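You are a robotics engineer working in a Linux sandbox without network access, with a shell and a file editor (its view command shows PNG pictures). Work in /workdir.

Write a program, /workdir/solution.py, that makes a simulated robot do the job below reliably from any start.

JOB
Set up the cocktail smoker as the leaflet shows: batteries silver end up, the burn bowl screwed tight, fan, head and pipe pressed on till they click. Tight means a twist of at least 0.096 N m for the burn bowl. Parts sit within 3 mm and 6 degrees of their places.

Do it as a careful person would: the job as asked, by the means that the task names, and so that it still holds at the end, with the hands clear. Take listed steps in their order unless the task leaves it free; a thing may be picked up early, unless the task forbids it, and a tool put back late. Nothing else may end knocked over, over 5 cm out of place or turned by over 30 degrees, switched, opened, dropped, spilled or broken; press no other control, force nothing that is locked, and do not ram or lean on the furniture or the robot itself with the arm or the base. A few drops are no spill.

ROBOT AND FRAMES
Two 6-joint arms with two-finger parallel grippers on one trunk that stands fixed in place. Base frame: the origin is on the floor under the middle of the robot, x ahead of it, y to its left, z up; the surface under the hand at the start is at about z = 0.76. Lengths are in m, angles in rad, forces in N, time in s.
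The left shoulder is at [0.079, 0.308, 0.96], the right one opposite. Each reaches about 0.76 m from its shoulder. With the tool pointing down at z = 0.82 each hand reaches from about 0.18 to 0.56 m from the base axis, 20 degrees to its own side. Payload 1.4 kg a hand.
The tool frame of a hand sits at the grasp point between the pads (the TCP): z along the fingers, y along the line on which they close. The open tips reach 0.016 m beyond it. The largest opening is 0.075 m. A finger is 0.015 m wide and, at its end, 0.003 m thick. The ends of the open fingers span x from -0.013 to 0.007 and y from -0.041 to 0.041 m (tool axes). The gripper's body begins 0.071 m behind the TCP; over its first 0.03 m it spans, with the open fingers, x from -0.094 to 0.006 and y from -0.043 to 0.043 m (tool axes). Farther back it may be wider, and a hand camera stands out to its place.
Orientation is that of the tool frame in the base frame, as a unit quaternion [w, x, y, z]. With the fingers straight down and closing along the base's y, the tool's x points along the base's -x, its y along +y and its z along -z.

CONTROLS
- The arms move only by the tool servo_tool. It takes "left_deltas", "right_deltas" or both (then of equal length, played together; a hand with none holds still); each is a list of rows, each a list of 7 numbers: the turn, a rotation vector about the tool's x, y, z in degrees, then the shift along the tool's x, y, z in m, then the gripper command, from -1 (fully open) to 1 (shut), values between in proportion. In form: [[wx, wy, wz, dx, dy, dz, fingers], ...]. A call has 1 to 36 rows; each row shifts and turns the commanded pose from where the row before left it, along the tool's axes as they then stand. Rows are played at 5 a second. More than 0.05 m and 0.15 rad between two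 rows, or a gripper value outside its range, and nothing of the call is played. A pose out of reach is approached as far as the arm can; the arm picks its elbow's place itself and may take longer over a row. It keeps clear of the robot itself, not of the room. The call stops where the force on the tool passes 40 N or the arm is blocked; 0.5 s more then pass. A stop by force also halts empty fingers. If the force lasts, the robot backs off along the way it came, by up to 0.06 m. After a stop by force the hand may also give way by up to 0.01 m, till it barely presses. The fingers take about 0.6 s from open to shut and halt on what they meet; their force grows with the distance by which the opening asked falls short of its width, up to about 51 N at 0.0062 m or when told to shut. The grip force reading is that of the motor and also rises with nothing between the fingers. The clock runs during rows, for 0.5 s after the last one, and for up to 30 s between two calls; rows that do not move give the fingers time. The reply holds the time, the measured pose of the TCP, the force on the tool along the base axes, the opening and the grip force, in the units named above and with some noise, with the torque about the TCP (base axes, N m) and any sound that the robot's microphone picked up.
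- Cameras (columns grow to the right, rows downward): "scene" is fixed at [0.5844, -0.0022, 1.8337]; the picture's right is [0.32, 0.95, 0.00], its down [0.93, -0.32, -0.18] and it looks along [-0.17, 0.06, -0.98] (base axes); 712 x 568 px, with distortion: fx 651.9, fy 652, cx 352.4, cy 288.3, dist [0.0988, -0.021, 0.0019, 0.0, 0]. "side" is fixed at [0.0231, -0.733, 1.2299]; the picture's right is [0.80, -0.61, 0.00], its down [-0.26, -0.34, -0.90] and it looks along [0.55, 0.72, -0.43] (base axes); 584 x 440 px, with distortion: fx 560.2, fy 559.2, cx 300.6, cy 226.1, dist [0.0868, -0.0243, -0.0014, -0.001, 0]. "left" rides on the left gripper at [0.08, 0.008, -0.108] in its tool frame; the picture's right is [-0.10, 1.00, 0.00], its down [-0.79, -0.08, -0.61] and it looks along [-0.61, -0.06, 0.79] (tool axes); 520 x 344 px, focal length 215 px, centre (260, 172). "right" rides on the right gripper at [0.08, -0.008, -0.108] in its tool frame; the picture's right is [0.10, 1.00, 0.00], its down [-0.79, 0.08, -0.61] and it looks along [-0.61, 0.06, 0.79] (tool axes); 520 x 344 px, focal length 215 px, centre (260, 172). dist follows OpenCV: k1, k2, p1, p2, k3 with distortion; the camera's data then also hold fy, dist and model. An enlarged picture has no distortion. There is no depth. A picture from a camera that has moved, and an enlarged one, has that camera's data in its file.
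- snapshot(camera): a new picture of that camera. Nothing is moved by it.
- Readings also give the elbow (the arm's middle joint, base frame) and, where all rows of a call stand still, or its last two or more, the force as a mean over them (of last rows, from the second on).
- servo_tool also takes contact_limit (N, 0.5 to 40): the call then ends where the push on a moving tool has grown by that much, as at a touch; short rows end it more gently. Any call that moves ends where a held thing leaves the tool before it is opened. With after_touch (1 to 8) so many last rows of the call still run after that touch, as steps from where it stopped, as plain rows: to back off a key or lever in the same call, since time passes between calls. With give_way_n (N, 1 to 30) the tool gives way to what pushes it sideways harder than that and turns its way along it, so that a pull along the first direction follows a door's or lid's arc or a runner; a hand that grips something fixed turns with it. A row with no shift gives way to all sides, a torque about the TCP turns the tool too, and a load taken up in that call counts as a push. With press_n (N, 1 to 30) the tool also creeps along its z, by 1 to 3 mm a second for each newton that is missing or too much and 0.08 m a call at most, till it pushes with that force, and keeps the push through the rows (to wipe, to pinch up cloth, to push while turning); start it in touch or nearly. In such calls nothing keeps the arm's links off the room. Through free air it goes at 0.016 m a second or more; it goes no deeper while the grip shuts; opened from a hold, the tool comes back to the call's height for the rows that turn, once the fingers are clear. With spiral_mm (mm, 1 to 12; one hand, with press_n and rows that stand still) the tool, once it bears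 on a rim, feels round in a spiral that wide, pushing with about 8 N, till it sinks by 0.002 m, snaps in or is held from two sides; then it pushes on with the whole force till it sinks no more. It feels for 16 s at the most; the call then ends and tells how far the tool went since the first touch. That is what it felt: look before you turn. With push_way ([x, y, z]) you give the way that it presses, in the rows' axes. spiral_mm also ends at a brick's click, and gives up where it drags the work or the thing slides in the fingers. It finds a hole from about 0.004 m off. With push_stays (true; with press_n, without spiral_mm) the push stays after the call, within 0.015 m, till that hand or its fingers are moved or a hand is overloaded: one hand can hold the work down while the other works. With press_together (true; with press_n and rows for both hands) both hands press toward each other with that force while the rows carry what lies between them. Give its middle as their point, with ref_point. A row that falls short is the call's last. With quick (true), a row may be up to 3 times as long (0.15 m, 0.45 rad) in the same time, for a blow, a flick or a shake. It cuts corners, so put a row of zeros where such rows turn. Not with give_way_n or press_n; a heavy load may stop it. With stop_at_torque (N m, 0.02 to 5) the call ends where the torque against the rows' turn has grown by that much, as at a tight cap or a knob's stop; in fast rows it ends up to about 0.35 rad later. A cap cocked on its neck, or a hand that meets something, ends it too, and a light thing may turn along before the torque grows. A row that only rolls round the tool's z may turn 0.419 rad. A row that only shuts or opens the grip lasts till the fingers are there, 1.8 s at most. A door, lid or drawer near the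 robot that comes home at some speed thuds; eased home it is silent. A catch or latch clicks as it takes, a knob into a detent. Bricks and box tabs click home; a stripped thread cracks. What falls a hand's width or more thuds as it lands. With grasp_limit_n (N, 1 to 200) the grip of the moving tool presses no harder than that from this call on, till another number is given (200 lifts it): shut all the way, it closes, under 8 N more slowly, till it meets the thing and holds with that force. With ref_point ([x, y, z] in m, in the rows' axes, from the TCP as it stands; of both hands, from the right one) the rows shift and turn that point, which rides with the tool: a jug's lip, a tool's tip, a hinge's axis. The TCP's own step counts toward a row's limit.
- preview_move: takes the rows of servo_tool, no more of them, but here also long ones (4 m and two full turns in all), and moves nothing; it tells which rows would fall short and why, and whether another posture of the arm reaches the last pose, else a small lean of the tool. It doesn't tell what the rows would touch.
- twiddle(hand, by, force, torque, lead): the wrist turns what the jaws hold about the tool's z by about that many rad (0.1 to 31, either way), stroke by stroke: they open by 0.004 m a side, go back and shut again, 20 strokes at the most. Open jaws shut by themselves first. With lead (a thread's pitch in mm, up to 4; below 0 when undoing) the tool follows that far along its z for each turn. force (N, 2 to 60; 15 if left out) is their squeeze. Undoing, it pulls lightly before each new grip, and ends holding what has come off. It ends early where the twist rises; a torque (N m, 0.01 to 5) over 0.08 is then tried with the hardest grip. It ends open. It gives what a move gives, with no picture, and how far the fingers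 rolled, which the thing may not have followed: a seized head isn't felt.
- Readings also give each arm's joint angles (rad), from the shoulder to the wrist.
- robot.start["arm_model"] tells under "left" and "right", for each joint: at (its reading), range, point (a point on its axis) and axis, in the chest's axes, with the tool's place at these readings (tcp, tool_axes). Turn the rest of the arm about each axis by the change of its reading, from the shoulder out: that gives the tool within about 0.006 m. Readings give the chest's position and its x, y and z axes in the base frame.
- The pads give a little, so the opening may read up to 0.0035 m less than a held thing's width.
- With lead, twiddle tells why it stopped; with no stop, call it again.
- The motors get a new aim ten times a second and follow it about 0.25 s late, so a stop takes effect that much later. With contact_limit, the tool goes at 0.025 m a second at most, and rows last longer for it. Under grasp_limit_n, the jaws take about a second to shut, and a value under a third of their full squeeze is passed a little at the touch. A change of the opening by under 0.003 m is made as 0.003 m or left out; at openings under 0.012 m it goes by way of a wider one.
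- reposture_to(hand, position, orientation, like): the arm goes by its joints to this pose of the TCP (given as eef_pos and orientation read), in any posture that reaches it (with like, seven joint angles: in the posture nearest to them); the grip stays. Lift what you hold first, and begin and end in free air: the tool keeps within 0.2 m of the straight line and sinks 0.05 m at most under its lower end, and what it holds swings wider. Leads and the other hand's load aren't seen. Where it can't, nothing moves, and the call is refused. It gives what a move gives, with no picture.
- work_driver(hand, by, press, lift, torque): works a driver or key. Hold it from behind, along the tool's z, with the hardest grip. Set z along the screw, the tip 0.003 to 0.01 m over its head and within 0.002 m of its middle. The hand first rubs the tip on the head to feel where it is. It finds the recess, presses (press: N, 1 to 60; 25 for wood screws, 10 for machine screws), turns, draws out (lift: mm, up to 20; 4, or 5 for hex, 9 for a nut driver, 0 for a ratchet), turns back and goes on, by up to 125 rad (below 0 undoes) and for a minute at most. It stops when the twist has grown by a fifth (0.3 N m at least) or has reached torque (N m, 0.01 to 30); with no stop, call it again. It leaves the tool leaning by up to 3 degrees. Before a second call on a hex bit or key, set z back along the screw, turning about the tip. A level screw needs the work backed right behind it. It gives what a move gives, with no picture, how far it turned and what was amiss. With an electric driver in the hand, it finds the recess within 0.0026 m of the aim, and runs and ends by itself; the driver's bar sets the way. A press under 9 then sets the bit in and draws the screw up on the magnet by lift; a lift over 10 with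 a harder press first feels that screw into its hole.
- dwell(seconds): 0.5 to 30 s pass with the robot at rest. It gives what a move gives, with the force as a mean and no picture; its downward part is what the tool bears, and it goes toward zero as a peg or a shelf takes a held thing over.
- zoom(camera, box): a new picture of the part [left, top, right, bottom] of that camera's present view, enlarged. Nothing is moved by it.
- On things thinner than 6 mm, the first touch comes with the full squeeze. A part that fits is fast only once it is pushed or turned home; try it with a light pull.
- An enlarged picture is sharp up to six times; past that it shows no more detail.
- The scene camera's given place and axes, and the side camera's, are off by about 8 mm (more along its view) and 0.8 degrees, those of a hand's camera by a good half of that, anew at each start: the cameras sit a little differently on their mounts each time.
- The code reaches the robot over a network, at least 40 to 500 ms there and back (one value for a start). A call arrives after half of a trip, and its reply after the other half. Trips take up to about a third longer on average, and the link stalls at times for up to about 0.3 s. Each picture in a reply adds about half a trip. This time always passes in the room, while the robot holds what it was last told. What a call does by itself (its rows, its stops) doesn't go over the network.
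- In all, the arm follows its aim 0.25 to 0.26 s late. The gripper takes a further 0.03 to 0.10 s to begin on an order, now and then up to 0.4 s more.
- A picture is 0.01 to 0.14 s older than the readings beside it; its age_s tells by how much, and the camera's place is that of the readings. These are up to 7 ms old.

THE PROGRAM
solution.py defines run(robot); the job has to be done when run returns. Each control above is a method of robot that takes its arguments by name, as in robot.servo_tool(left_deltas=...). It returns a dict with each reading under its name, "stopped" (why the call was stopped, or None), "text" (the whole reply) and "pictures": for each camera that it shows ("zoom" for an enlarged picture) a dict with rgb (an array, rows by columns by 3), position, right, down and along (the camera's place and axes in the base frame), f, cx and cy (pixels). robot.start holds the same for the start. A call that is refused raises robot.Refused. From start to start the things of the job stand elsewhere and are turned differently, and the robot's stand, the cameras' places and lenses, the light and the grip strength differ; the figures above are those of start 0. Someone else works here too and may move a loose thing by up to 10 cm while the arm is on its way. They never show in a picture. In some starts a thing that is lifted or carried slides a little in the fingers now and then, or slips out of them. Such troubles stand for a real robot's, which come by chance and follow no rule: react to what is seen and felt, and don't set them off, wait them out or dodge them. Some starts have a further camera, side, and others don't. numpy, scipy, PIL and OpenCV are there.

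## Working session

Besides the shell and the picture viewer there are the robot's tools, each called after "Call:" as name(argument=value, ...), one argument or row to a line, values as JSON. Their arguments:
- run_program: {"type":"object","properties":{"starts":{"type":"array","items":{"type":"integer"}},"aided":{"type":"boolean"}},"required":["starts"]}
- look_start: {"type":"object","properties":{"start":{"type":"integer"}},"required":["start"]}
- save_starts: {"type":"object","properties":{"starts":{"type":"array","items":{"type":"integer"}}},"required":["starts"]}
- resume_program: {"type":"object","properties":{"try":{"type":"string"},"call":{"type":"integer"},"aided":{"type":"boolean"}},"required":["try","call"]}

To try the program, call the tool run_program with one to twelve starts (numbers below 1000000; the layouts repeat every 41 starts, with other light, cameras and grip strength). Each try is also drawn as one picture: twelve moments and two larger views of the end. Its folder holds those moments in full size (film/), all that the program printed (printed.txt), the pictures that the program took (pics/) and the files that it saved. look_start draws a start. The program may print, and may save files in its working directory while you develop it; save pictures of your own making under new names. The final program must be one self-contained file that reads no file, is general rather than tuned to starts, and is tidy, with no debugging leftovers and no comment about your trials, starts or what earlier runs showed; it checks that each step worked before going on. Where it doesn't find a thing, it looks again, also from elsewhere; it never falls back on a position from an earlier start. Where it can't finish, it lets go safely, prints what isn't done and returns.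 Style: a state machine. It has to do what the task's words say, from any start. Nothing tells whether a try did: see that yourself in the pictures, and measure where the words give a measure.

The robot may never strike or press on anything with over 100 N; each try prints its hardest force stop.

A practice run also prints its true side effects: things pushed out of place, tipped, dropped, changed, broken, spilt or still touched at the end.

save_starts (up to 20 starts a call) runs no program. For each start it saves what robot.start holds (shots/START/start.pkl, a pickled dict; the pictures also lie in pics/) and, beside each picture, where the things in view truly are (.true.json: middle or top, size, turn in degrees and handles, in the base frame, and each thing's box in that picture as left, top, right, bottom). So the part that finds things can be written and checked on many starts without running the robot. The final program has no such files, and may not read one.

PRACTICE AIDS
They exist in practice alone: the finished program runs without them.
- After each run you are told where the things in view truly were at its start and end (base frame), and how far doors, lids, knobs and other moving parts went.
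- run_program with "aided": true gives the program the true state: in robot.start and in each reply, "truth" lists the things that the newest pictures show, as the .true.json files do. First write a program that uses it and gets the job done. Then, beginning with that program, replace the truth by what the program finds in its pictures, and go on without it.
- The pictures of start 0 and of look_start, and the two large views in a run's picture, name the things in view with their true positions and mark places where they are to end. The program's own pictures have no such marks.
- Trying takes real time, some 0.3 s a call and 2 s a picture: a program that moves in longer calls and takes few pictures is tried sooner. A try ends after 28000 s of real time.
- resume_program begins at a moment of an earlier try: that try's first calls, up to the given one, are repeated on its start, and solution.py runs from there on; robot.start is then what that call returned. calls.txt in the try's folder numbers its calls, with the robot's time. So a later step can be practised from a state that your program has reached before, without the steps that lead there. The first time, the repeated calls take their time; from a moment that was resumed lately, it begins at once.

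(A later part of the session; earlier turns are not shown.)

```bash
cd /workdir && sed -n 1120,1684p solution.py
```

```text
        """Height at which the line of sight through a point first meets a top that is wide enough for a shape to stand on."""
        for name, x, a, b, height in LEDGES:
            if name in self.places and shape.box[1, 0] < b * MM:
                top = self.places[name] @ shift(x, 0, height)
                met = eye + (point - eye) * (eye[2] - top[2, 3]) / (eye[2] - point[2])
                if (np.abs(apply(inv(top), met)[:2]) / MM < [a + 3, b + 3]).all():
                    return top[2, 3]
        return TABLE

    @staticmethod
    def clearance(points, bodies):
        least = FAR
        for shape, T in bodies:
            least = shape.distance(apply(inv(T), points), least)
        return least

    def gauge(self, arm, width, ignore=()):
        """A function that tells how near this hand, at a tool pose, comes to anything; its tips may touch the table."""
        bodies, points = [body for name, body in self.bodies(arm).items() if name not in ignore], hand_skin(round(width))
        return lambda T: min(self.clearance(apply(T, points), bodies), headroom(points, T))

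    def route(self, arm, goal, margin):
        """Joint angles from here to goal: the shortest way, or with a load the lowest, that keeps the margin.

        If none does, it is the clearest.
        """
        points = hand_skin(round(max(arm.width, 0) if arm.load else arm.opening))
        if arm.load:
            points = np.vstack([points, apply(arm.hold, SHAPES[arm.load].points)])
        bodies = list(self.bodies(arm).values())

        def room_at(T):
            return min(self.clearance(apply(T, points), bodies), apply(T, points)[:, 2].min() - TABLE)

        def waypoint(q, lift, back, aside):
            T = fk(arm.hand, q)
            inward = (shoulder(arm.hand) - T[:3, 3]) * [1, 1, 0]
            inward = unit(inward) * np.clip(T[0, 3] - 0.33 if arm.load else np.linalg.norm(inward) - 0.24, 0, back)
            T = moved(T, inward + [0, aside * SIDE[arm.hand], max(min(end[2, 3] for end in ends) + lift - T[2, 3], 0)])
            return np.clip(ik(arm.hand, T), np.minimum(Q_MIN + arm.offsets + [0.1, 0.1, 0.5, 0.1, 0.1, 0.1], q),
                           np.maximum(Q_MAX + arm.offsets - 0.08, q))

        def way(detour, ramp):
            stops = [arm.joints, waypoint(arm.joints + ramp * (goal - arm.joints), *detour), waypoint(goal, *detour), goal]
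            path = np.vstack([np.linspace(a, b, int(np.abs(b - a).max() / 0.04) + 2) for a, b in zip(stops, stops[1:])])
            return path, [fk(arm.hand, q) for q in path]

        ends = [fk(arm.hand, q) for q in (arm.joints, goal)]
        tight = [(T, min(room_at(T) - 0.002, 0.8 * room_at(T))) for T in ends]
        ways, spares = [way(*spec) for spec in product(DETOURS, (0.7, 0.35, 0) if arm.load else [0])], []
        if arm.load:
            ways.sort(key=lambda way: sum(gap(A, B)[0] * (B[2, 3] - TABLE) for A, B in zip(way[1], way[1][1:])))
        for path, tools in ways:
            spares.append(min(room_at(T) - min(margin, *(room + 0.2 * gap(T, end)[0] for end, room in tight)) for T in tools))
            if spares[-1] >= 0:
                return path
        return ways[np.argmax(spares - np.linspace(0, 0.008, len(ways)))][0]

    def travel(self, arm, T, margin=0.03):
        if not arm.follow(self.route(arm, ik(arm.hand, T), margin), 0.8 if arm.load else 1.2):
            raise Blocked
        arm.anchor()

    def hover(self, arm, x, y, z, tilt):
        """Takes the hand to a place in the air on its own side, facing away from its shoulder."""
        spot = np.array([x, y * SIDE[arm.hand], z])
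        T = pose(tool_axes(bearing(arm.hand, spot), tilt), spot)
        if gap(arm.tool, T)[0] > 0.02:
            self.travel(arm, T, 0.04)

    def park(self, arm):
        self.hover(arm, 0.2, 0.44, 1.08, 0.55)


# ---------------------------------------------------------------- seeing

Search = namedtuple("Search", "span step grain least shunned last", defaults=((), None))
SEARCHES = {"rack": Search(360, 8, 4, 0.55), "first battery": Search(1, 1, 1.2, 0.55),
            "second battery": Search(1, 1, 1.2, 0.55), "pellet": Search(1, 1, 1.2, 0.6), "stand": Search(360, 8, 4, 0.5),
            "pipe": Search(360, 5, 2, 0.55), "head": Search(360, 12, 3, 0.55), "fan": Search(36, 12, 1.5, 0.6),
            "bowl": Search(1, 1, 1.5, 0.55), "mould": Search(1, 1, 2, 0.6), "ice": Search(1, 1, 1.5, 0.55),
            "dome": Search(1, 1, 3, 0.53), "glass": Search(1, 1, 2, 0.42)}
TURNS = {"fan": (-9, 0, 9, 18), "head": (-8, -4, 0, 4, 8), "pipe": (-6, -3, 0, 3, 6), "stand": (-6, -3, 0, 3, 6)}
LOOKOUTS = ((0.33, 0.3, 1.05, 0.4), (0.33, 0.14, 1.02, 0.2), (0.44, 0.36, 1.0, 0.5), (0.27, 0.32, 1.0, 0.1))
BOARD_VIEWS = ((10, 0, 0.16, 0.17), (25, 30, 0.12, 0.15), (20, -40, 0.12, 0.16), (30, 0, 0.08, 0.14),
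               (0, 0, 0.22, 0.14), (5, 25, 0.2, 0.2), (35, -20, 0.1, 0.19))


def upright(T):
    return T[2, 2] > 0.7


class Sight:
    """Takes pictures, finds the things in them, and calibrates the arms."""

    def __init__(self, link, room):
        self.link, self.room = link, room
        self.scene, self.landmark = Eye(link, "scene"), SHAPES["board"]
        self.sightings, self.fingers, self.boards, self.outset, self.changes = [], {}, {}, None, None

    def overview(self, eye, count):
        """A camera's whole view, put together from count by count enlarged parts."""
        boxes = [np.r_[np.maximum(eye.frame * at / count - 4, 0), np.minimum(eye.frame * (at + 1) / count + 4, eye.frame)]
                 for at in corners(range(count), range(count))]
        return View(mosaic([eye.picture(box) for box in boxes]), eye.camera)

    def look(self, eye, points=None, margin=0.0):
        """A view from a camera, enlarged on the points if there are any."""
        box = None
        if points is not None:
            c = apply(inv(eye.camera), points)
            depth = np.maximum(c[:, 2:], 0.03)
            pixels, pad = eye.centre + eye.f * c[:, :2] / depth, eye.f * margin / depth.min()
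            low, high = np.clip([pixels.min(0) - pad, pixels.max(0) + pad], 0, eye.frame)
            half = eye.frame / 2 * np.clip(((high - low) / eye.frame).max(), 1 / 6, 1)
            middle = np.clip((low + high) / 2, half, eye.frame - half)
            box = np.r_[middle - half, middle + half]
        view = View(eye.picture(box), eye.camera)
        view.blockers = list(self.room.bodies().values())
        return view

    def prospect(self, arm, T, *hands):
        """The view, without a picture, that a hand would have at the tool pose T, past these other hands."""
        view = View({"rgb": np.zeros((*arm.frame[::-1], 0)), "f": arm.f, "cx": arm.centre[0], "cy": arm.centre[1]},
                    T @ arm.mount)
        view.blockers = [*self.room.standing().values(), *hands]
        return view

    def overviews(self, first):
        """Views of the table, one after another: from the scene camera, then from the hands, first one first."""
        arms = sorted(self.room.arms.values(), key=lambda arm: arm is not first)
        for arm in arms:
            self.room.park(arm)
        view = self.overview(self.scene, 3)
        if self.outset is None:
            self.outset = view.detail
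        self.changes = view.changes(self.outset)
        yield view
        for lookout, arm in product(LOOKOUTS, arms):
            if not arm.load:
                arm.opening = OPEN
                self.room.hover(arm, *lookout)
                yield self.overview(arm, 3)

    def unchanged(self, shape, T):
        """Tells whether the scene camera has a good sight of where a shape would be, and all looks there as at the outset."""
        self.changes.blockers = list(self.room.standing().values())
        return self.changes.share(shape, T) > 0.6 and self.changes.colours(self.changes.trace(shape, T).pixels).mean() < 0.5

    def spot(self, view, shape, search):
        """Best fit of a shape that stands on the table or on a ledge, clear of the other things and the shunned places.

        A fit counts for less the more of it is hidden. A thing that has been held may lean; it is sooner
        believed to be near where it was let go, and elsewhere only if something has changed there.
        """
        reach = np.clip((view.eye[2] - TABLE) * (0.09 if search.span > 1 else 0.055), 0.03, 0.1)
        spots = corners(np.arange(0.26 + reach, 0.82, 2 * reach), np.arange(-0.55 + reach, 0.58, 2 * reach), [TABLE])
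        spots = spots[view.inside(view.project(spots), -0.1 * view.size.max())]
        poses = [pose(rz(a), p) for a in np.radians(np.arange(0, search.span, search.step)) for p in spots]
        view.blockers = others = list(self.room.bodies().values())
        feet = [T[:2, 3] for name, T in self.room.places.items() if name in PARTS]

        def strayed(T):
            return 0 if search.last is None else np.linalg.norm((T - search.last)[:2, 3])

        def grounded(T):
            T = moved(T, (view.eye - T[:3, 3]) * (self.room.ground(shape, T[:3, 3], view.eye) - TABLE) / (view.eye[2] - TABLE))
            free = (all(np.linalg.norm(T[:2, 3] - place[:2]) > max(0.7 * shape.box[1, 0], 0.02) for place in search.shunned)
                    and all(np.linalg.norm(T[:2, 3] - foot) > 0.016 for foot in feet)
                    and not (strayed(T) > 0.04 and self.unchanged(shape, T))
                    and self.room.clearance(apply(T, shape.points), others) > -0.015
                    and self.room.clearance(apply(T, [shape.middle]), others) > 0)
            return T if free and view.share(shape, T) > 0.4 else None

        def weighed(T, lean):
            fit = refine([view], shape, T, spread((lean, lean, 6), (6, 6, 2)), 0.006, rounds=4)
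            share = view.share(shape, fit.pose)
            margin = fit.support * (share > 0.4) - 0.3 * (1 - share) ** 2 - 0.08 * (lean > 1) - search.least
            return fit._replace(support=search.least + margin / (1 + (strayed(T) / 0.3) ** 2))

        found = sweep(view, shape, poses, 1.45 * reach, search.grain * MM, best=8, grounded=grounded)
        return best_fit([weighed(T, lean) for T in found for lean in ([0.3] if search.last is None else [0.3, 5])])

    def register(self, view):
        """Puts a view's camera right by the board, and places the board if it is missing. Tells whether it is seen."""
        places, search = self.room.places, Search(360, 6, 5, 0.55)
        known = places.pop("board", None)
        B = self.spot(view, self.landmark, search).pose
        starts = [moved(B, (view.eye - B[:3, 3]) * part) for part in np.linspace(-0.045, 0.045, 7)]
        fit = best_fit([refine([view], self.landmark, T, spread(1, 15), 0.004, rounds=4) for T in starts])
        if fit.support > search.least:
            known = on_ground(fit.pose, TABLE) if known is None else known
            view.camera = known @ inv(fit.pose) @ view.camera
        if known is not None:
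            places["board"] = known
        return fit.support > search.least

    def survey(self, view, layouts, margin, **hints):
        """Places the things of whichever layout fits a view from above best, if by more than the margin so far.

        Gives the margin by which their best fit has passed.
        """
        name, places = next(iter(layouts[0])), self.room.places
        found = {member: places.pop(member) for member in layouts[0] if member in places}
        view = view.matte() if name == "pipe" else view
        view.maps.clear()
        for layout in layouts:
            search = SEARCHES[name]._replace(**hints)
            if abs(layout[name][2, 2]) < 0.7 and search.span < 360:
                search = search._replace(span=360, step=12, least=0.6)
            shape = Shape.joined([(SHAPES[member], at) for member, at in layout.items()])
            fit = self.spot(view, shape, search)
            if fit.support - search.least > margin:
                T = on_ground(fit.pose, self.room.ground(shape, fit.pose[:3, 3], view.eye))
                found, margin = {member: T @ at for member, at in layout.items()}, fit.support - search.least
        places.update(found)
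        return margin

    def vantage(self, arm, target, tilt, swing, back, up):
        """Tool pose that lies back from and above the target, or None if the arm can't be there."""
        heading = bearing(arm.hand, target) + np.radians(swing) * np.array([0.6, 1])
        T = pose(tool_axes(heading[1], np.radians(tilt)), target + up * UP - back * rz(heading[0])[:, 0])
        free = arm.slack(ik(arm.hand, T)) > 0.12 and self.room.gauge(arm, OPEN)(T) > 0.035
        return T if free else None

    def post(self, arm, worker, tools, staying):
        """The tool pose from which a hand best sees the board and the load of the working hand at its tool poses.

        Poses near the present one are worth so much more as staying says. None if there is no room anywhere.
        """
        shape, hand = SHAPES[worker.load], hand_shape(round(OPEN))
        target = apply(np.mean(tools, 0) @ worker.hold, shape.middle)
        across = unit(target - (tools[-1] @ worker.mount)[:3, 3])

        def worth(T):
            views = [self.prospect(arm, T, (hand, T), (hand_shape(round(worker.width)), tool)) for tool in tools]
            seen = sum(view.share(shape, tool @ worker.hold) for view, tool in zip(views, tools))
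            ray = target - views[0].eye
            return (seen + views[-1].share(self.landmark, self.room.places["board"])
                    + np.linalg.norm(np.cross(across, unit(ray))) - 2 * np.linalg.norm(ray)
                    + staying * (gap(arm.tool, T)[0] < 0.001 + 0.05 * (staying < 0)))

        specs = product((25, 45), -SIDE[arm.hand] * np.array([-15, 0, 15, 30, 45]), (0.19, 0.24, 0.29), (0.07, 0.13))
        posts = [T for T in (arm.tool, *(self.vantage(arm, target, *spec) for spec in specs)) if T is not None
                 and self.room.clearance(apply(T, hand_skin(round(OPEN))), [(hand, tool) for tool in tools]) > 0.025]
        return max(posts, key=worth, default=None)

    def fit_board(self, arm, reach):
        """Fit of the board, within reach of its known place, as this hand's camera sees it."""
        shape, B = self.landmark, self.room.places["board"]
        views = [self.look(arm)]
        rolls = np.radians(np.arange(-9, 10, 3)) if reach > 0.02 else [0.0]
        axis = unit(B[:3, 3] - views[0].eye)
        found = sweep(views[0], shape, [turned(B, rot(axis * a), B[:3, 3]) for a in rolls], reach, 2 * MM)
        B = best_fit([refine(views, shape, T, spread(4, 10), 0.008, rounds=4) for T in found] or
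                     [Fit(B, None, 0, 0, 0)]).pose
        for xs, height in (((45, 120), 85), ((-115, -10), 25)):
            views.append(self.look(arm, apply(B, corners(xs, (-35, 35), (15, height)) * MM), 0.005))
        return refine(views, shape, B, spread(4, 10), 0.004)

    def locate(self, views, name, guesses, reach, slack, rests=False):
        """Fit of a thing that is within reach of one of the guessed poses, the first by preference.
< truncated lines 263-303 >
... inv(arm.given_mount)
        for view in views:
            view.camera, view.blockers = np.eye(4), []
        cov = adjoint(arm.given_mount) @ spread(0.6, (4, 4, 8)) @ adjoint(arm.given_mount).T
        poses = [moved(prior, depth * unit(prior[:3, 3])) for depth in np.linspace(-0.028, 0.028, 15)]
        starts = [T for view in views for T in sweep(view, shape, poses, 0.018, 0.8 * MM)]
        fit = best_fit([refine(views, shape, T, cov, 0.003, prior, 4) for T in starts])
        if fit.support > 0.45:
            self.fingers[arm.hand] = fit.pose, fit.cov + spread(0.1, 0.2)
        else:
            self.fingers[arm.hand] = prior, cov
        return fit

    def calibrate(self, arm):
        """Views the board from several sides to find the arm's joint offsets. Tells whether enough views fitted."""
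        finger_views, count = [], 0
        arm.opening = 44.0
        for spec in BOARD_VIEWS:
            T = self.vantage(arm, apply(self.room.places["board"], [-0.03 * SIDE[arm.hand], 0, 0.03]), *spec)
            if count == 5 or T is None:
                continue
            self.room.travel(arm, T, 0.04)
            fit = self.fit_board(arm, 0.07 if count == 0 else 0.035 if count == 1 else 0.015)
            finger_views.append(self.look(arm, apply(arm.tool, finger_shape(arm.width).points), 0.003))
            if fit.support > 0.6:
                count += 1
                self.sightings.append((arm, arm.joints - arm.offsets, inv(fit.pose) @ arm.camera))
                self.solve()
        self.fit_fingers(arm, finger_views)
        self.solve()
        return count >= 3

    def calibrate_scene(self):
        view = self.look(self.scene, apply(self.room.places["board"], self.landmark.points), 0.06)
        self.register(view)
        self.scene.mount = view.camera

    def solve(self):
        """Joint offsets, camera mounts and board pose that explain all sightings of the board."""
        arms = list(self.room.arms.values())
        board = self.room.places["board"]
        priors = [self.fingers.get(arm.hand, (inv(arm.given_mount), spread(0.6, 4))) for arm in arms]
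        weights = [np.linalg.cholesky(np.linalg.inv(cov)).T for _, cov in priors]

        def unpack(x):
            mounts = [inv(tool @ twist(m)) for (tool, _), m in zip(priors, x[15:].reshape(2, 6))]
            return board @ pose(rz(x[0]), [x[1], x[2], 0]), x[3:15].reshape(2, 6), mounts

        def misses(x):
            B, offsets, mounts = unpack(x)
            out = [x[:3] / [0.015, 0.015, 0.015], x[3:15] / 0.08, weights[0] @ x[15:21], weights[1] @ x[21:]]
            for arm, q, camera in self.sightings:
                k = arms.index(arm)
                miss = untwist(inv(fk(arm.hand, q + offsets[k]) @ mounts[k]) @ B @ camera)
                out += [np.degrees(miss[:3]) / 0.2, miss[3:] / (0.7 * MM)]
            return np.concatenate(out)

        B, offsets, mounts = unpack(least_squares(misses, np.zeros(27), loss="soft_l1", f_scale=2, x_scale=0.01).x)
        for arm, offset, mount in zip(arms, offsets, mounts):
            arm.offsets, arm.mount = offset, mount
        change = B @ inv(board)
        self.room.places.update({name: change @ T for name, T in self.room.places.items()})


# ---------------------------------------------------------------- grips

@dataclass(frozen=True)
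class Part:
    """How a part is held and where it goes; lengths in millimetres, forces in newtons."""
    base: str           # what it goes on
    seat: tuple         # where its foot is let go, in the axes of the base
    sink: float         # how far it goes down once it has met the base
    width: float        # between the pads
    tips: float         # height of the fingertips over its foot
    push: float = 0     # the most that it is pressed with while it is held
    slant: float = 0    # how much of that push goes along its x as well, so that it doesn't tip
    crown: tuple = ()   # where the fingertips can press on it
    clicks: bool = False
    keyed: bool = False
    axis: float = 0     # where it is gripped along its x
    spare: float = 0    # how far from its foot it is picked up if it has tumbled
    squeeze: float = 35
    lift: float = 30    # how far it is drawn straight up from where it stood
    over: float = 22    # how high over the entry it is carried in
    fall: float = 0     # how far it sinks once it is let go
    play: float = 2.5   # how far aside it may end
    seek: float = 0.5   # how far aside it is tried if it keeps meeting the entry's edge


PARTS = {
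    "first battery": Part("board", (CELL_X, CELL_Y, 43.7), 32.7, 14.2, 36, 28, crown=(0, 0, 50), spare=14),
    "second battery": Part("board", (CELL_X, -CELL_Y, 43.7), 32.7, 14.2, 36, 28, crown=(0, 0, 50), spare=14),
    "fan": Part("board", (MOTOR_X, 0, 82), 9.5, 32, 2, 28, crown=(0, 0, 13.8), clicks=True, spare=6, squeeze=45, seek=0.3),
    "head": Part("board", (UNIT_X, 0, UNIT_TOP), 6, 18, 31.5, 24, crown=(-2, 0, LID), clicks=True, keyed=True,
                 axis=SOCKET_X, squeeze=60),
    "bowl": Part("head", (STUD_X, 0, LID), 8.8, 26.9, 12, spare=17),
    "pellet": Part("bowl", (0, 0, 12), 14, 15.1, 18, 4, crown=(0, 0, 29.7), spare=9, squeeze=20),
    "glass": Part("board", (RING_X, 0, DECK), 6.5, 57, 42, spare=42, squeeze=20),
    "ice": Part("glass", (0, 0, 48.5), 0, 40, 11, squeeze=15, over=28, fall=39, play=8),
    "dome": Part("board", (RING_X, 0, DECK), 6.5, 24, 113.5, squeeze=45, over=75),
    "pipe": Part("head", (SOCKET_X - LEG_X, 0, LID + 0.5), 17.5, 9.9, 0, 32, 0.37, (41, 0, BAR_Z + TUBE), clicks=True,
                 keyed=True, squeeze=60, lift=48, seek=1.0),
}
Plan = namedtuple("Plan", "cost arm pick put taker meeting grip", defaults=(np.inf, *[None] * 6))
HEADINGS = np.radians(np.arange(0, 360, 10))


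def span(name, G):
    """How wide a part is between the pads in the grip G; a tumbled head is held by its body rather than its socket."""
    return (np.abs(G[1:3, 1]) * [54, LID]).max() if name == "head" and G[0, 3] > 0 else PARTS[name].width


def side_grip(point, R):
    """Tool pose with the axes R and a pad on each side of the upright through a point, the fingertips reaching down to it."""
    return pose(R, point - R[2] @ [8.5, 0, 8] * MM * UP - R @ PAD)


def bar_grip(along, lean, heading, tilt):
    """Tool pose, in the pipe's axes, across its bar: tilted along it and leaning about it.

    The pads have to keep off the bends, or their squeeze rolls the pipe into line with the fingers.
    """
    return pose(rx(lean) @ tool_axes(heading, tilt), np.array([along, 0, BAR_Z]) * MM) @ shift(8, 0, -5)


def fitting_grips(name):
    """Rows of grips, in the part's axes, that can put it in place, and what each row costs.

    The grips of one row differ only by a turn of a round part about its axis.
    """
    part = PARTS[name]
    if name == "pipe":
        specs = corners((-27, 0, 27), np.radians(np.arange(-100, 101, 10)), (0, np.pi), np.radians(np.arange(-30, 46, 15)))
        along, lean, _, tilt = specs.T
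        costs = 4 * np.abs(lean) + 10 * np.maximum(np.abs(lean) - 1.1, 0) + 6 * np.abs(tilt) + (27 - along) / 6
        return np.array([[bar_grip(*spec)] for spec in specs]), costs
    tilts, point = np.radians(np.arange(0, 66, 5)), np.array([part.axis, 0, part.tips]) * MM
    grips = np.array([[side_grip(point, tool_axes(heading, tilt)) for heading in HEADINGS] for tilt in tilts])
    return (grips.reshape(-1, 1, 4, 4), np.repeat(5 * tilts, len(HEADINGS))) if part.keyed else (grips, 5 * tilts)


def rescue_grips(name, P):
    """Grips, in the part's axes, that take it up from the tumbled pose P, and what each costs."""
    spots, specs = [((0, 0, PARTS[name].spare), P[:3, 2])], []
    if name == "pipe":
        spots = [((x, 0, BAR_Z), P[:3, 0]) for x in (-27, 0, 27)] + [((x, 0, 46), P[:3, 2]) for x in (LEG_X, -LEG_X)]
    if name == "head":
        spots = [([30, 0, LID / 2] + P[2, :3] * [0, 21, 9], P[:3, 0])]
    for spot, axis in spots:
        point = apply(P, np.array(spot) * MM)
        point[2] = max(point[2] - 0.009, apply(P, SHAPES[name].points)[:, 2].min() + MM)
        headings = HEADINGS if abs(axis[2]) > 0.7 else np.arctan2(axis[1], axis[0]) + np.array([0, np.pi])
        specs += product([point], headings, np.radians(np.arange(-20, 51, 5)))
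    grips = np.array([side_grip(point, tool_axes(heading, tilt)) for point, heading, tilt in specs])
    return inv(P) @ grips, np.array([3 * abs(tilt) for _, _, tilt in specs])


def backed(T, by):
    """The tool pose drawn back upward, the pads staying in their planes."""
    return moved(T, by * unit(UP - T[2, 1] * T[:3, 1]))


def strain(arm, tools, lift=0.0, gauge=None):
    """How ill each of the tool poses suits the arm, given that it has to come down to them from lift above."""
    q = ik(arm.hand, tools)
    slack, above = arm.slack(q), arm.slack(ik(arm.hand, moved(tools, lift * UP)))
    cost = 12 * np.maximum(0.5 - slack, 0) + 12 * np.maximum(0.3 - above, 0)
    cost += 0.3 * q[..., 5] ** 2 + 2 * (q[..., 4] - np.pi / 2) ** 2
    cost[np.minimum(slack, above) < 0.08] = np.inf
    if gauge:
        room = np.array([min(gauge(backed(T, by)) for by in (0, 0.015)) for T in tools[cost < np.inf]])
        cramped = np.maximum(0.008 - room, 0) / 0.003 + (room < 0.001) * (15 - room / MM)
        cost[cost < np.inf] += np.where(room > -0.01, cramped, np.inf)
    return cost


class Planner:
    """Chooses the arms and the grips that take a part from where it is to its goal."""

    def __init__(self, room, name, goal, failed):
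        self.room, self.name, self.part, self.failed = room, name, PARTS[name], failed
        self.place, (self.grips, self.costs) = room.bodies()[name][1], fitting_grips(name)
        self.puts = {}
        for arm in room.arms.values():
            gauge = room.gauge(arm, self.part.width + 5, [*SIDE, name, *["glass"] * (name == "ice")])
            costs = strain(arm, goal @ self.grips, (self.part.sink + self.part.over) * MM, gauge)
            if name == "pipe":
                rolled = [turned(goal, rot(goal[:3, 0] * a), apply(goal, BAR_Z * MM * UP)) for a in (-0.12, 0.12)]
                costs = (costs + np.minimum(np.max([strain(arm, P @ self.grips, 0.02) for P in rolled], 0), 20)) / 2
                costs[self.grips[..., 0, 3] < 0.014] = np.inf
            self.puts[arm] = self.costs + costs.min(1), goal @ self.grips[range(len(costs)), costs.argmin(1)]

    def picking(self, arm, grips):
        """What it costs to pick the part up by each grip; those like one that has failed cost more."""
        tools, width = self.place @ grips, span(self.name, grips.reshape(-1, 4, 4)[0])
        costs = strain(arm, tools, 0.05, self.room.gauge(arm, min(width + 14, OPEN), SIDE))
        for T in self.failed:
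            costs += 3 * (np.abs((tools - T) * [1, 1, 1, 10]).max((-2, -1)) < 0.3)
        return costs

    def direct(self, arm):
        picks, (puts, tools) = self.picking(arm, self.grips), self.puts[arm]
        row = (picks.min(1) + puts).argmin()
        return Plan(picks[row].min() + puts[row], arm, self.place @ self.grips[row, picks[row].argmin()], tools[row])

    def lifts(self, arm):
        """The grips by which this arm might pick the part up without having to put it in place, and their costs."""
        grips, costs = (self.grips[:, 0], self.costs / 8) if upright(self.place) else rescue_grips(self.name, self.place)
        return grips, costs + self.picking(arm, grips)

    def shifted(self, arm):
        """The part is only picked up, to be put down where it can be gripped better."""
        grips, costs = self.lifts(arm)
        return Plan(costs.min() + 40, arm, self.place @ grips[costs.argmin()])

    def apart(self, *grips):
        """How far two hands are from each other while they hold the part by these grips; their bodies need twice the room."""
        rooms = []
        for one, other in permutations(grips):
            points, hand = hand_skin(round(span(self.name, one) + 14)), hand_shape(round(span(self.name, other) + 14))
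            rooms += [self.room.clearance(apply(one, some), [(hand, other)]) / times
                      for some, times in ((points, 1), (points[points[:, 2] < -0.06], 2))]
        return min(rooms)

    def relayed(self, giver, taker, puts, tools):
        """One hand picks the part up and passes it to the other, which turns it farther than one wrist can."""
        firsts, picks = ([inv(giver.hold)], np.zeros(1)) if giver.load else self.lifts(giver)
        chosen = [k for k in picks.argsort()[:60] if picks[k] < picks.min() + 15]
        rows = [(row, G) for row in puts.argsort() if puts[row] < puts.min() + 20 for G in self.grips[row, ::3]][:60]
        if not chosen or not rows:
            return Plan()
        turns = corners(*map(np.radians, (range(0, 360, 15), range(0, 121, 30), range(0, 360, 30))), (-0.06, 0, 0.06))
        middle = pose(p=-SHAPES[self.name].middle)
        meetings = np.array([pose(rz(a) @ ry(b) @ rz(c), [0.33, y, 0.96]) @ middle for a, b, c, y in turns])
        gives = np.array([picks[k] + strain(giver, meetings @ firsts[k]) + turns[:, 1] for k in chosen])
        takes = np.array([puts[row] + np.maximum(*[strain(taker, meetings @ G @ shift(0, 0, z), 0.02) for z in (0, -60)])
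                          for row, G in rows])
        totals = np.array([(give + takes).min(1) for give in gives])
        best = Plan()
        for a, b in zip(*np.unravel_index(totals.argsort(None), totals.shape)):
            if totals[a, b] >= best.cost:
                break
            first, (row, second) = firsts[chosen[a]], rows[b]
            room = self.apart(first, second)
            cost = totals[a, b] + max(0.02 - room, 0) / 0.003
            if room > 0.004 and cost < best.cost:
                best = Plan(cost, giver, self.place @ first, tools[row], taker, meetings[(gives[a] + takes[b]).argmin()], second)
        return best

    def swapped(self, giver, taker):
        """The free hand takes the part from the other: to put it in place, or else to hand it back in a better grip."""
        held, wanted = inv(giver.hold), self.grips[self.puts[giver][0].argmin(), 0]
        free = [self.apart(G, held) > 0.01 and self.apart(G, wanted) > 0.01 for G in self.grips[:, 0]]
        choices = self.puts[taker], (np.where(free, 15 + self.costs / 8, np.inf), [None] * len(free))
        return min((self.relayed(giver, taker, *choice) for choice in choices), key=lambda plan: plan.cost)

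    def best(self):
        arms = self.room.arms.values()
        plans = [self.direct(arm) for arm in arms] if upright(self.place) or self.name == "glass" else []
        if not upright(self.place) or self.name == "pipe":
            plans += [self.relayed(giver, taker, *self.puts[taker]) for giver, taker in permutations(arms)]
            plans += [self.shifted(arm) for arm in arms]
        return min(plans, key=lambda plan: plan.cost)
```

```bash
cd /workdir && sed -n 1684,2030p solution.py
```

```text
        return min(plans, key=lambda plan: plan.cost)


# ---------------------------------------------------------------- the job

TWIST = 0.16    # N m at which the bowl counts as tight, with room over the 0.096 that is asked for
HARDEST = 34    # N, short of the force that stops the arm


class State(Enum):
    CHOOSE = auto()
    FIND = auto()
    CALIBRATE = auto()
    APPROACH = auto()
    GRASP = auto()
    HAND_OVER = auto()
    CARRY = auto()
    ALIGN = auto()
    INSERT = auto()
    PRESS = auto()
    THREAD = auto()
    SCREW = auto()
    TIGHTEN = auto()
    RECENTRE = auto()
    RELEASE = auto()
    CHECK = auto()
    POKE = auto()
    LOST = auto()
    BACK_OFF = auto()
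    SWAP = auto()
    PUT_DOWN = auto()
    GIVE_UP = auto()
    FINISH = auto()
    DONE = auto()


PATIENCE = {State.CHOOSE: 40, State.SCREW: 40, State.FIND: 8}    # visits to a state for one part


class Job:
    """The state machine. Each state is the method of its name, which returns the next state."""

    def __init__(self, robot):
        self.link = Link(robot)
        self.arms = self.link.arms
        self.room = Room(self.arms)
        self.sight = Sight(self.link, self.room)
        self.places = self.room.places
        self.todo, self.untouched, self.flaws = list(PARTS), set(PARTS), []
        self.arm, self.plan, self.arc, self.twists, self.calibrated = self.arms["right"], Plan(), (0, 0), 0, False
        self.visits, self.failed, self.misses, self.doubts, self.last_held = Counter(), [], [], {}, {}

    def run(self, state=State.CHOOSE):
        while state is not State.DONE:
            self.visits[state] += 1
            if self.visits[state] > PATIENCE.get(state, 12):
                state = State.GIVE_UP
            elif self.arm.load and self.arm.width < self.part.width / 2 and state is not State.FINISH:
                state = State.LOST
            try:
                state = getattr(self, state.name.lower())()
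            except Slipped:
                state = State.LOST
            except (Blocked, self.link.robot.Refused):
                state = State.BACK_OFF

    # ------------------------------------------------------------ what is known of the part in hand

    @property
    def name(self):
        return self.todo[0]

    @property
    def part(self):
        return PARTS[self.name]

    @property
    def shape(self):
        return SHAPES[self.name]

    @property
    def other(self):
        return next(arm for arm in self.arms.values() if arm is not self.arm)

    @property
    def goal(self):
        return self.places[self.part.base] @ shift(*self.part.seat)

    @property
    def held(self):
        return self.arm.tool @ self.arm.hold

    @property
    def height(self):
        """How far the held part is over its seat, in millimetres."""
        return (self.held[2, 3] - self.goal[2, 3]) / MM

    @property
    def clicked(self):
        return self.link.heard.rfind("snap") > self.link.heard.rfind("pop")

    @property
    def missing(self):
        return [name for name in SEARCHES if name in self.todo and name not in (*self.places, self.arm.load)]

    def layouts(self, name):
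        """The ways in which a thing may stand or lie, each with the poses of all that goes with it."""
        if name not in self.untouched:
            return [{name: rest} for rest in (UPRIGHT, *TUMBLED.get(name, ()))]
        for holder, seats in HOLDERS.items():
            if name in seats:
                return [{holder: UPRIGHT, **{rider: at for rider, at in seats.items() if rider in self.untouched}}]
        return [{name: UPRIGHT}]

    def relocate(self, change):
        """Corrects the place of the part, and of all that goes with it."""
        self.places.update({name: change @ self.places[name] for name in self.layouts(self.name)[0]})

    def set_board(self, B):
        """Takes the board, with all that is on it, to stand at B."""
        self.places["board"] = on_ground(B, TABLE)
        self.places.setdefault("leaflet", self.places["board"])
        for name, part in PARTS.items():
            if name not in self.todo and part.base in self.places:
                self.places[name] = self.places[part.base] @ shift(*part.seat) @ shift(0, 0, -part.fall)

    def follow_board(self):
        """Takes the board's place from the working hand's camera, else from the other. Tells whether either sees it."""
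        for arm in (self.arm, self.other):
            if self.sight.board_for(arm) is not None:
                self.set_board(self.sight.board_for(arm))
                return True
        return False

    def tool_for(self, P):
        """Tool pose that puts the held part at P; a round part may be turned in any way."""
        if not self.part.keyed:
            R = self.plan.put[:3, :3] @ self.arm.hold[:3, :3]
            P = pose(R if self.name == "ice" else rot(np.cross(R[:, 2], P[:3, 2])) @ R, P[:3, 3])
        return P @ inv(self.arm.hold)

    def rise(self, T, P):
        """How far the tool at T has to draw back for its tips to pass over the part at P."""
        return apply(P, self.shape.points)[:, 2].max() - apply(T, TIP)[2] + 0.012

    def pivoted(self, *degrees):
        """The held part's pose, and its poses had it turned between the pads by each of these angles either way."""
        tool, axes = self.arm.tool, [self.arm.tool[:3, 1]] + [self.held[:3, 0]] * (self.name == "pipe")
        return [self.held] + [turned(self.held, rot(axis * way * angle), apply(tool, PAD))
                              for angle, way, axis in product(np.radians(degrees), (1, -1), axes)]

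    def showing(self, T, P):
        """How much of the part at P the working hand's camera would see from the tool pose T."""
        view = self.sight.prospect(self.arm, T, (hand_shape(round(self.arm.opening)), T))
        return view.share(self.shape, P) if self.arm.slack(ik(self.arm.hand, T)) > 0.05 else 0

    def sighted(self, arm, name, guesses, reach, slack):
        """Where this hand's camera has a thing, or None. Less is asked of the fit after each setback."""
        view, rests = self.sight.look(arm, apply(guesses[0], SHAPES[name].points), reach), name in self.places
        glossy = name == "pipe" and rests and not upright(guesses[0])
        fit = self.sight.locate([view.matte() if glossy else view], name, guesses, reach, slack, rests)
        setbacks = min(self.visits[State.LOST] + self.visits[State.PUT_DOWN], 3)
        return fit.pose if fit.support > 0.63 - 0.06 * setbacks else None

    def reconsider(self, slack):
        """Tells whether the part, or its holder if it has one, is seen to rest in another way, and puts its place right.

        It may face another way. Once it has been touched it may also lean on something, or be a step higher or lower.
        """
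        name, touched = next(iter(self.layouts(self.name)[0])), self.name not in self.untouched
        P, turns = self.places[name], [*np.outer(np.arange(4) * np.pi / 2, UP), *circle(0.25, 6)[0][:6 * touched]]
        guesses = [turned(P, rot(turn), apply(P, SHAPES[name].middle)) for turn in turns]
        guesses += [moved(P, step * MM * UP) for step in (DECK, -DECK) if touched]
        seen = self.sighted(self.arm, name, guesses, 0.03 if touched else 0.02, slack)
        if seen is None:
            return False
        far, turn = gap(seen, P)
        differs = turn > np.pi / 4 or touched and (far > 0.012 or np.linalg.norm((seen - P)[2, :3]) > 0.1)
        if differs:
            self.relocate(seen @ inv(P))
        return differs

    def measure(self, *searches):
        """Where both hands' cameras have the part with respect to the board, or None.

        Each search is a list of guesses and a reach; they are made in turn until one fits well.
        """
        P, least = None, 0.47
        for guesses, reach in searches:
            fit = self.sight.locate(self.sight.views_of(self.name, guesses[0], reach), self.name, guesses, reach, 2)
            if fit.support > least:
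                P, least = fit.pose, fit.support + 0.06
            if fit.support > 0.57:
                break
        return P

    def offset(self):
        """Where the held part's foot is, in millimetres from its seat."""
        P = self.measure(([self.held], 0.004))
        return (inv(self.goal) @ (self.held if P is None else P))[:3, 3] / MM

    # ------------------------------------------------------------ moves that several states make

    def close_on(self, arm, T, P, deeper=0.0):
        """Brings the open fingers to the tool pose T and shuts them on the part at P. Tells whether they hold it.

        They go on by deeper, unless they meet the table first.
        """
        for _ in range(2):
            arm.glide(backed(T, 0.004), 0.3)
            arm.adrift |= not arm.settle(backed(T, 0.004), PAD, 1.5 * MM)
            arm.glide(backed(T, -deeper), 0.1)
            if gap(arm.tool, T)[0] < 0.0045 + deeper:
                break
        else:
            return False
        arm.hold, width = inv(arm.tool) @ P, span(self.name, inv(P) @ T)
        arm.grip(0, self.part.squeeze)
        if -4 < arm.width - width < 2:
            return True
        arm.grip(width + 14)
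        return False

    def watch(self, tools, staying):
        """Puts the free hand where its camera sees the part from the side, with the working hand at these tool poses."""
        watcher, T = self.other, self.sight.post(self.other, self.arm, tools, staying)
        if T is None:
            self.room.park(watcher)
        elif gap(watcher.tool, T)[0] > 0.001 or watcher.opening < OPEN:
            watcher.opening = OPEN
            self.room.travel(watcher, T)

    def let_go(self, P, *wider):
        """Sets the fingers wider than the part by these millimetres in turn, and draws them up. The part stays at P."""
        arm, self.places[self.name], self.last_held[self.name] = self.arm, P, P
        arm.unload()
        for by in wider:
            arm.grip(span(self.name, inv(arm.hold)) + by, 200 if by > 0 else self.part.squeeze)
        arm.glide(backed(arm.tool, self.rise(arm.tool, P)), 0.25)

    def caught(self):
        """Tells whether the lowered part rests on its entry's edge. The pipe, with two legs to enter, is first urged on."""
        sink, tries = self.part.sink, self.visits[State.INSERT]
        if self.name == "pipe":
            if self.height > 3.5:
                self.arm.lower(0, 0.012, min(2 + tries, 4))
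            return self.height > 3.5 and tries < 8
        if not sink or self.height <= max(sink - (5 if sink > 10 else 2.5), 3):
            return False
        x, y, z = self.offset()
        return z > sink - 3 if sink > 10 else z > sink - 2 and np.hypot(x, y) > 0.4 * tries

    def bear_down(self, T, point, most):
        """Presses ever harder with a point of the tool until the part is home, as it is with the tool at T, and eases off."""
        arm, force, start = self.arm, 0, self.arm.aimed
        give = arm.give(arm.joints, self.goal[:3, :3] @ [self.part.slant, 0, -1], point)
        while force < most and arm.play(start + np.outer(np.minimum(force + np.array([1, 2, 3, 4, 4, 4]), most), give)):
            force = min(force + 4, most)
            x, y, z = (arm.tool - T)[:3, 3] / MM
            home = self.clicked and "pop" not in self.link.heard if self.part.clicks else force > 4 and z < -0.1 * force
            if home or np.hypot(x, y) > 12:
                break
        arm.play(start + np.outer(np.linspace(0.8 * force, 0, int(force) // 4 + 2), give))
        if force > 4:
            arm.glide(moved(arm.tool, 0.002 * UP), 0.1)

    def round_bowl(self, start, end, height=0.0):
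        """Joint angles that swing the hand round the bowl's axis from one angle to another."""
        T, angles = self.tool_for(self.goal @ shift(0, 0, height)), np.linspace(start, end, int(abs(end - start) / 0.08) + 2)
        return [ik(self.arm.hand, turned(T, rz(angle), self.goal[:3, 3])) for angle in angles]

    def free_arc(self):
        """The angles between which the open hand can swing round the bowl."""
        arm, gauge = self.arm, self.room.gauge(self.arm, self.part.width + 14)

        def free(angle):
            q = self.round_bowl(angle, angle)[0]
            return arm.slack(q) > 0.12 and gauge(fk(arm.hand, q)) > 0.003

        return [[0.2 * way, *takewhile(free, way * np.arange(0.3, 0.95, 0.1))][-1] for way in (1, -1)]

    def regrip(self, angle, squeeze):
        """Opens the fingers, swings them round the bowl and shuts them again. Tells whether they hold it."""
        arm = self.arm
        arm.grip(self.part.width + 14)
        path = self.round_bowl(yaw_of(arm.tool @ inv(self.tool_for(self.goal))), angle)
        start, end = fk(arm.hand, path[0]), fk(arm.hand, path[-1])
        if np.linalg.norm((arm.tool - start)[:2, 3]) > 0.012:
            return False
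        arm.follow([arm.joints, *path], 1.3)
        if gap(arm.tool, end)[0] > 0.003:
            arm.settle(end, PAD, 1.5 * MM)
        arm.grip(0, squeeze)
        return abs(arm.width - self.part.width) < 2.5

    def stroke(self, start, end, pace, twist):
        """Turns the gripped bowl from one angle toward another. Tells whether it has met the twist on the way."""
        self.arm.follow(self.round_bowl(start, end), pace, stop_at_torque=twist)
        return "torque" in (self.link.readings["stopped"] or "") and abs(self.arm.width - self.part.width) < 2.5

    # ------------------------------------------------------------ states

    def choose(self):
        if not self.todo:
            return State.FINISH
        if "board" not in self.places or self.calibrated and self.name in self.missing:
            return State.FIND
        if not self.calibrated:
            return State.CALIBRATE
        if not self.arm.load:
            return State.APPROACH
        if self.plan.taker is self.other:
            return State.HAND_OVER
        if self.plan.put is None:
            return State.SWAP if self.plan.taker else State.PUT_DOWN
        return State.CARRY

    def find(self):
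        """Looks for all that is missing or doubtful, from one place after another, asking less of each later view."""
        shunned = [p for p, q in combinations(self.misses, 2) if np.linalg.norm(p - q) < 0.02]
        for count, view in enumerate(self.sight.overviews(self.arm)):
            if "board" not in self.places and self.sight.register(view):
                self.set_board(self.places["board"])
            for name in SEARCHES:
                if name in (*self.missing, *self.doubts):
                    self.doubts[name] = self.sight.survey(view, self.layouts(name), self.doubts.get(name, 0),
                                                          shunned=shunned, last=self.last_held.get(name))
            self.doubts = {name: margin for name, margin in self.doubts.items() if 0 < margin < 0.25 - 0.04 * count}
            if "board" in self.places and not (self.calibrated and (self.missing or self.doubts)):
                return State.CHOOSE
        hopeless = ("board" not in self.places or self.name in self.missing) and not self.misses
        self.misses = []
        return State.GIVE_UP if hopeless else State.CHOOSE

    def calibrate(self):
        """Calibrates the arms and the scene camera on the board; all else is then looked for anew."""
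        self.doubts.clear()
        for arm in self.arms.values():
            if not self.sight.calibrate(arm):
                self.places.clear()
                return State.FIND
            self.room.park(arm)
        for name in set(self.places) - {"board", "leaflet"}:
            del self.places[name]
        self.sight.calibrate_scene()
        self.calibrated = True
        return State.FIND
```

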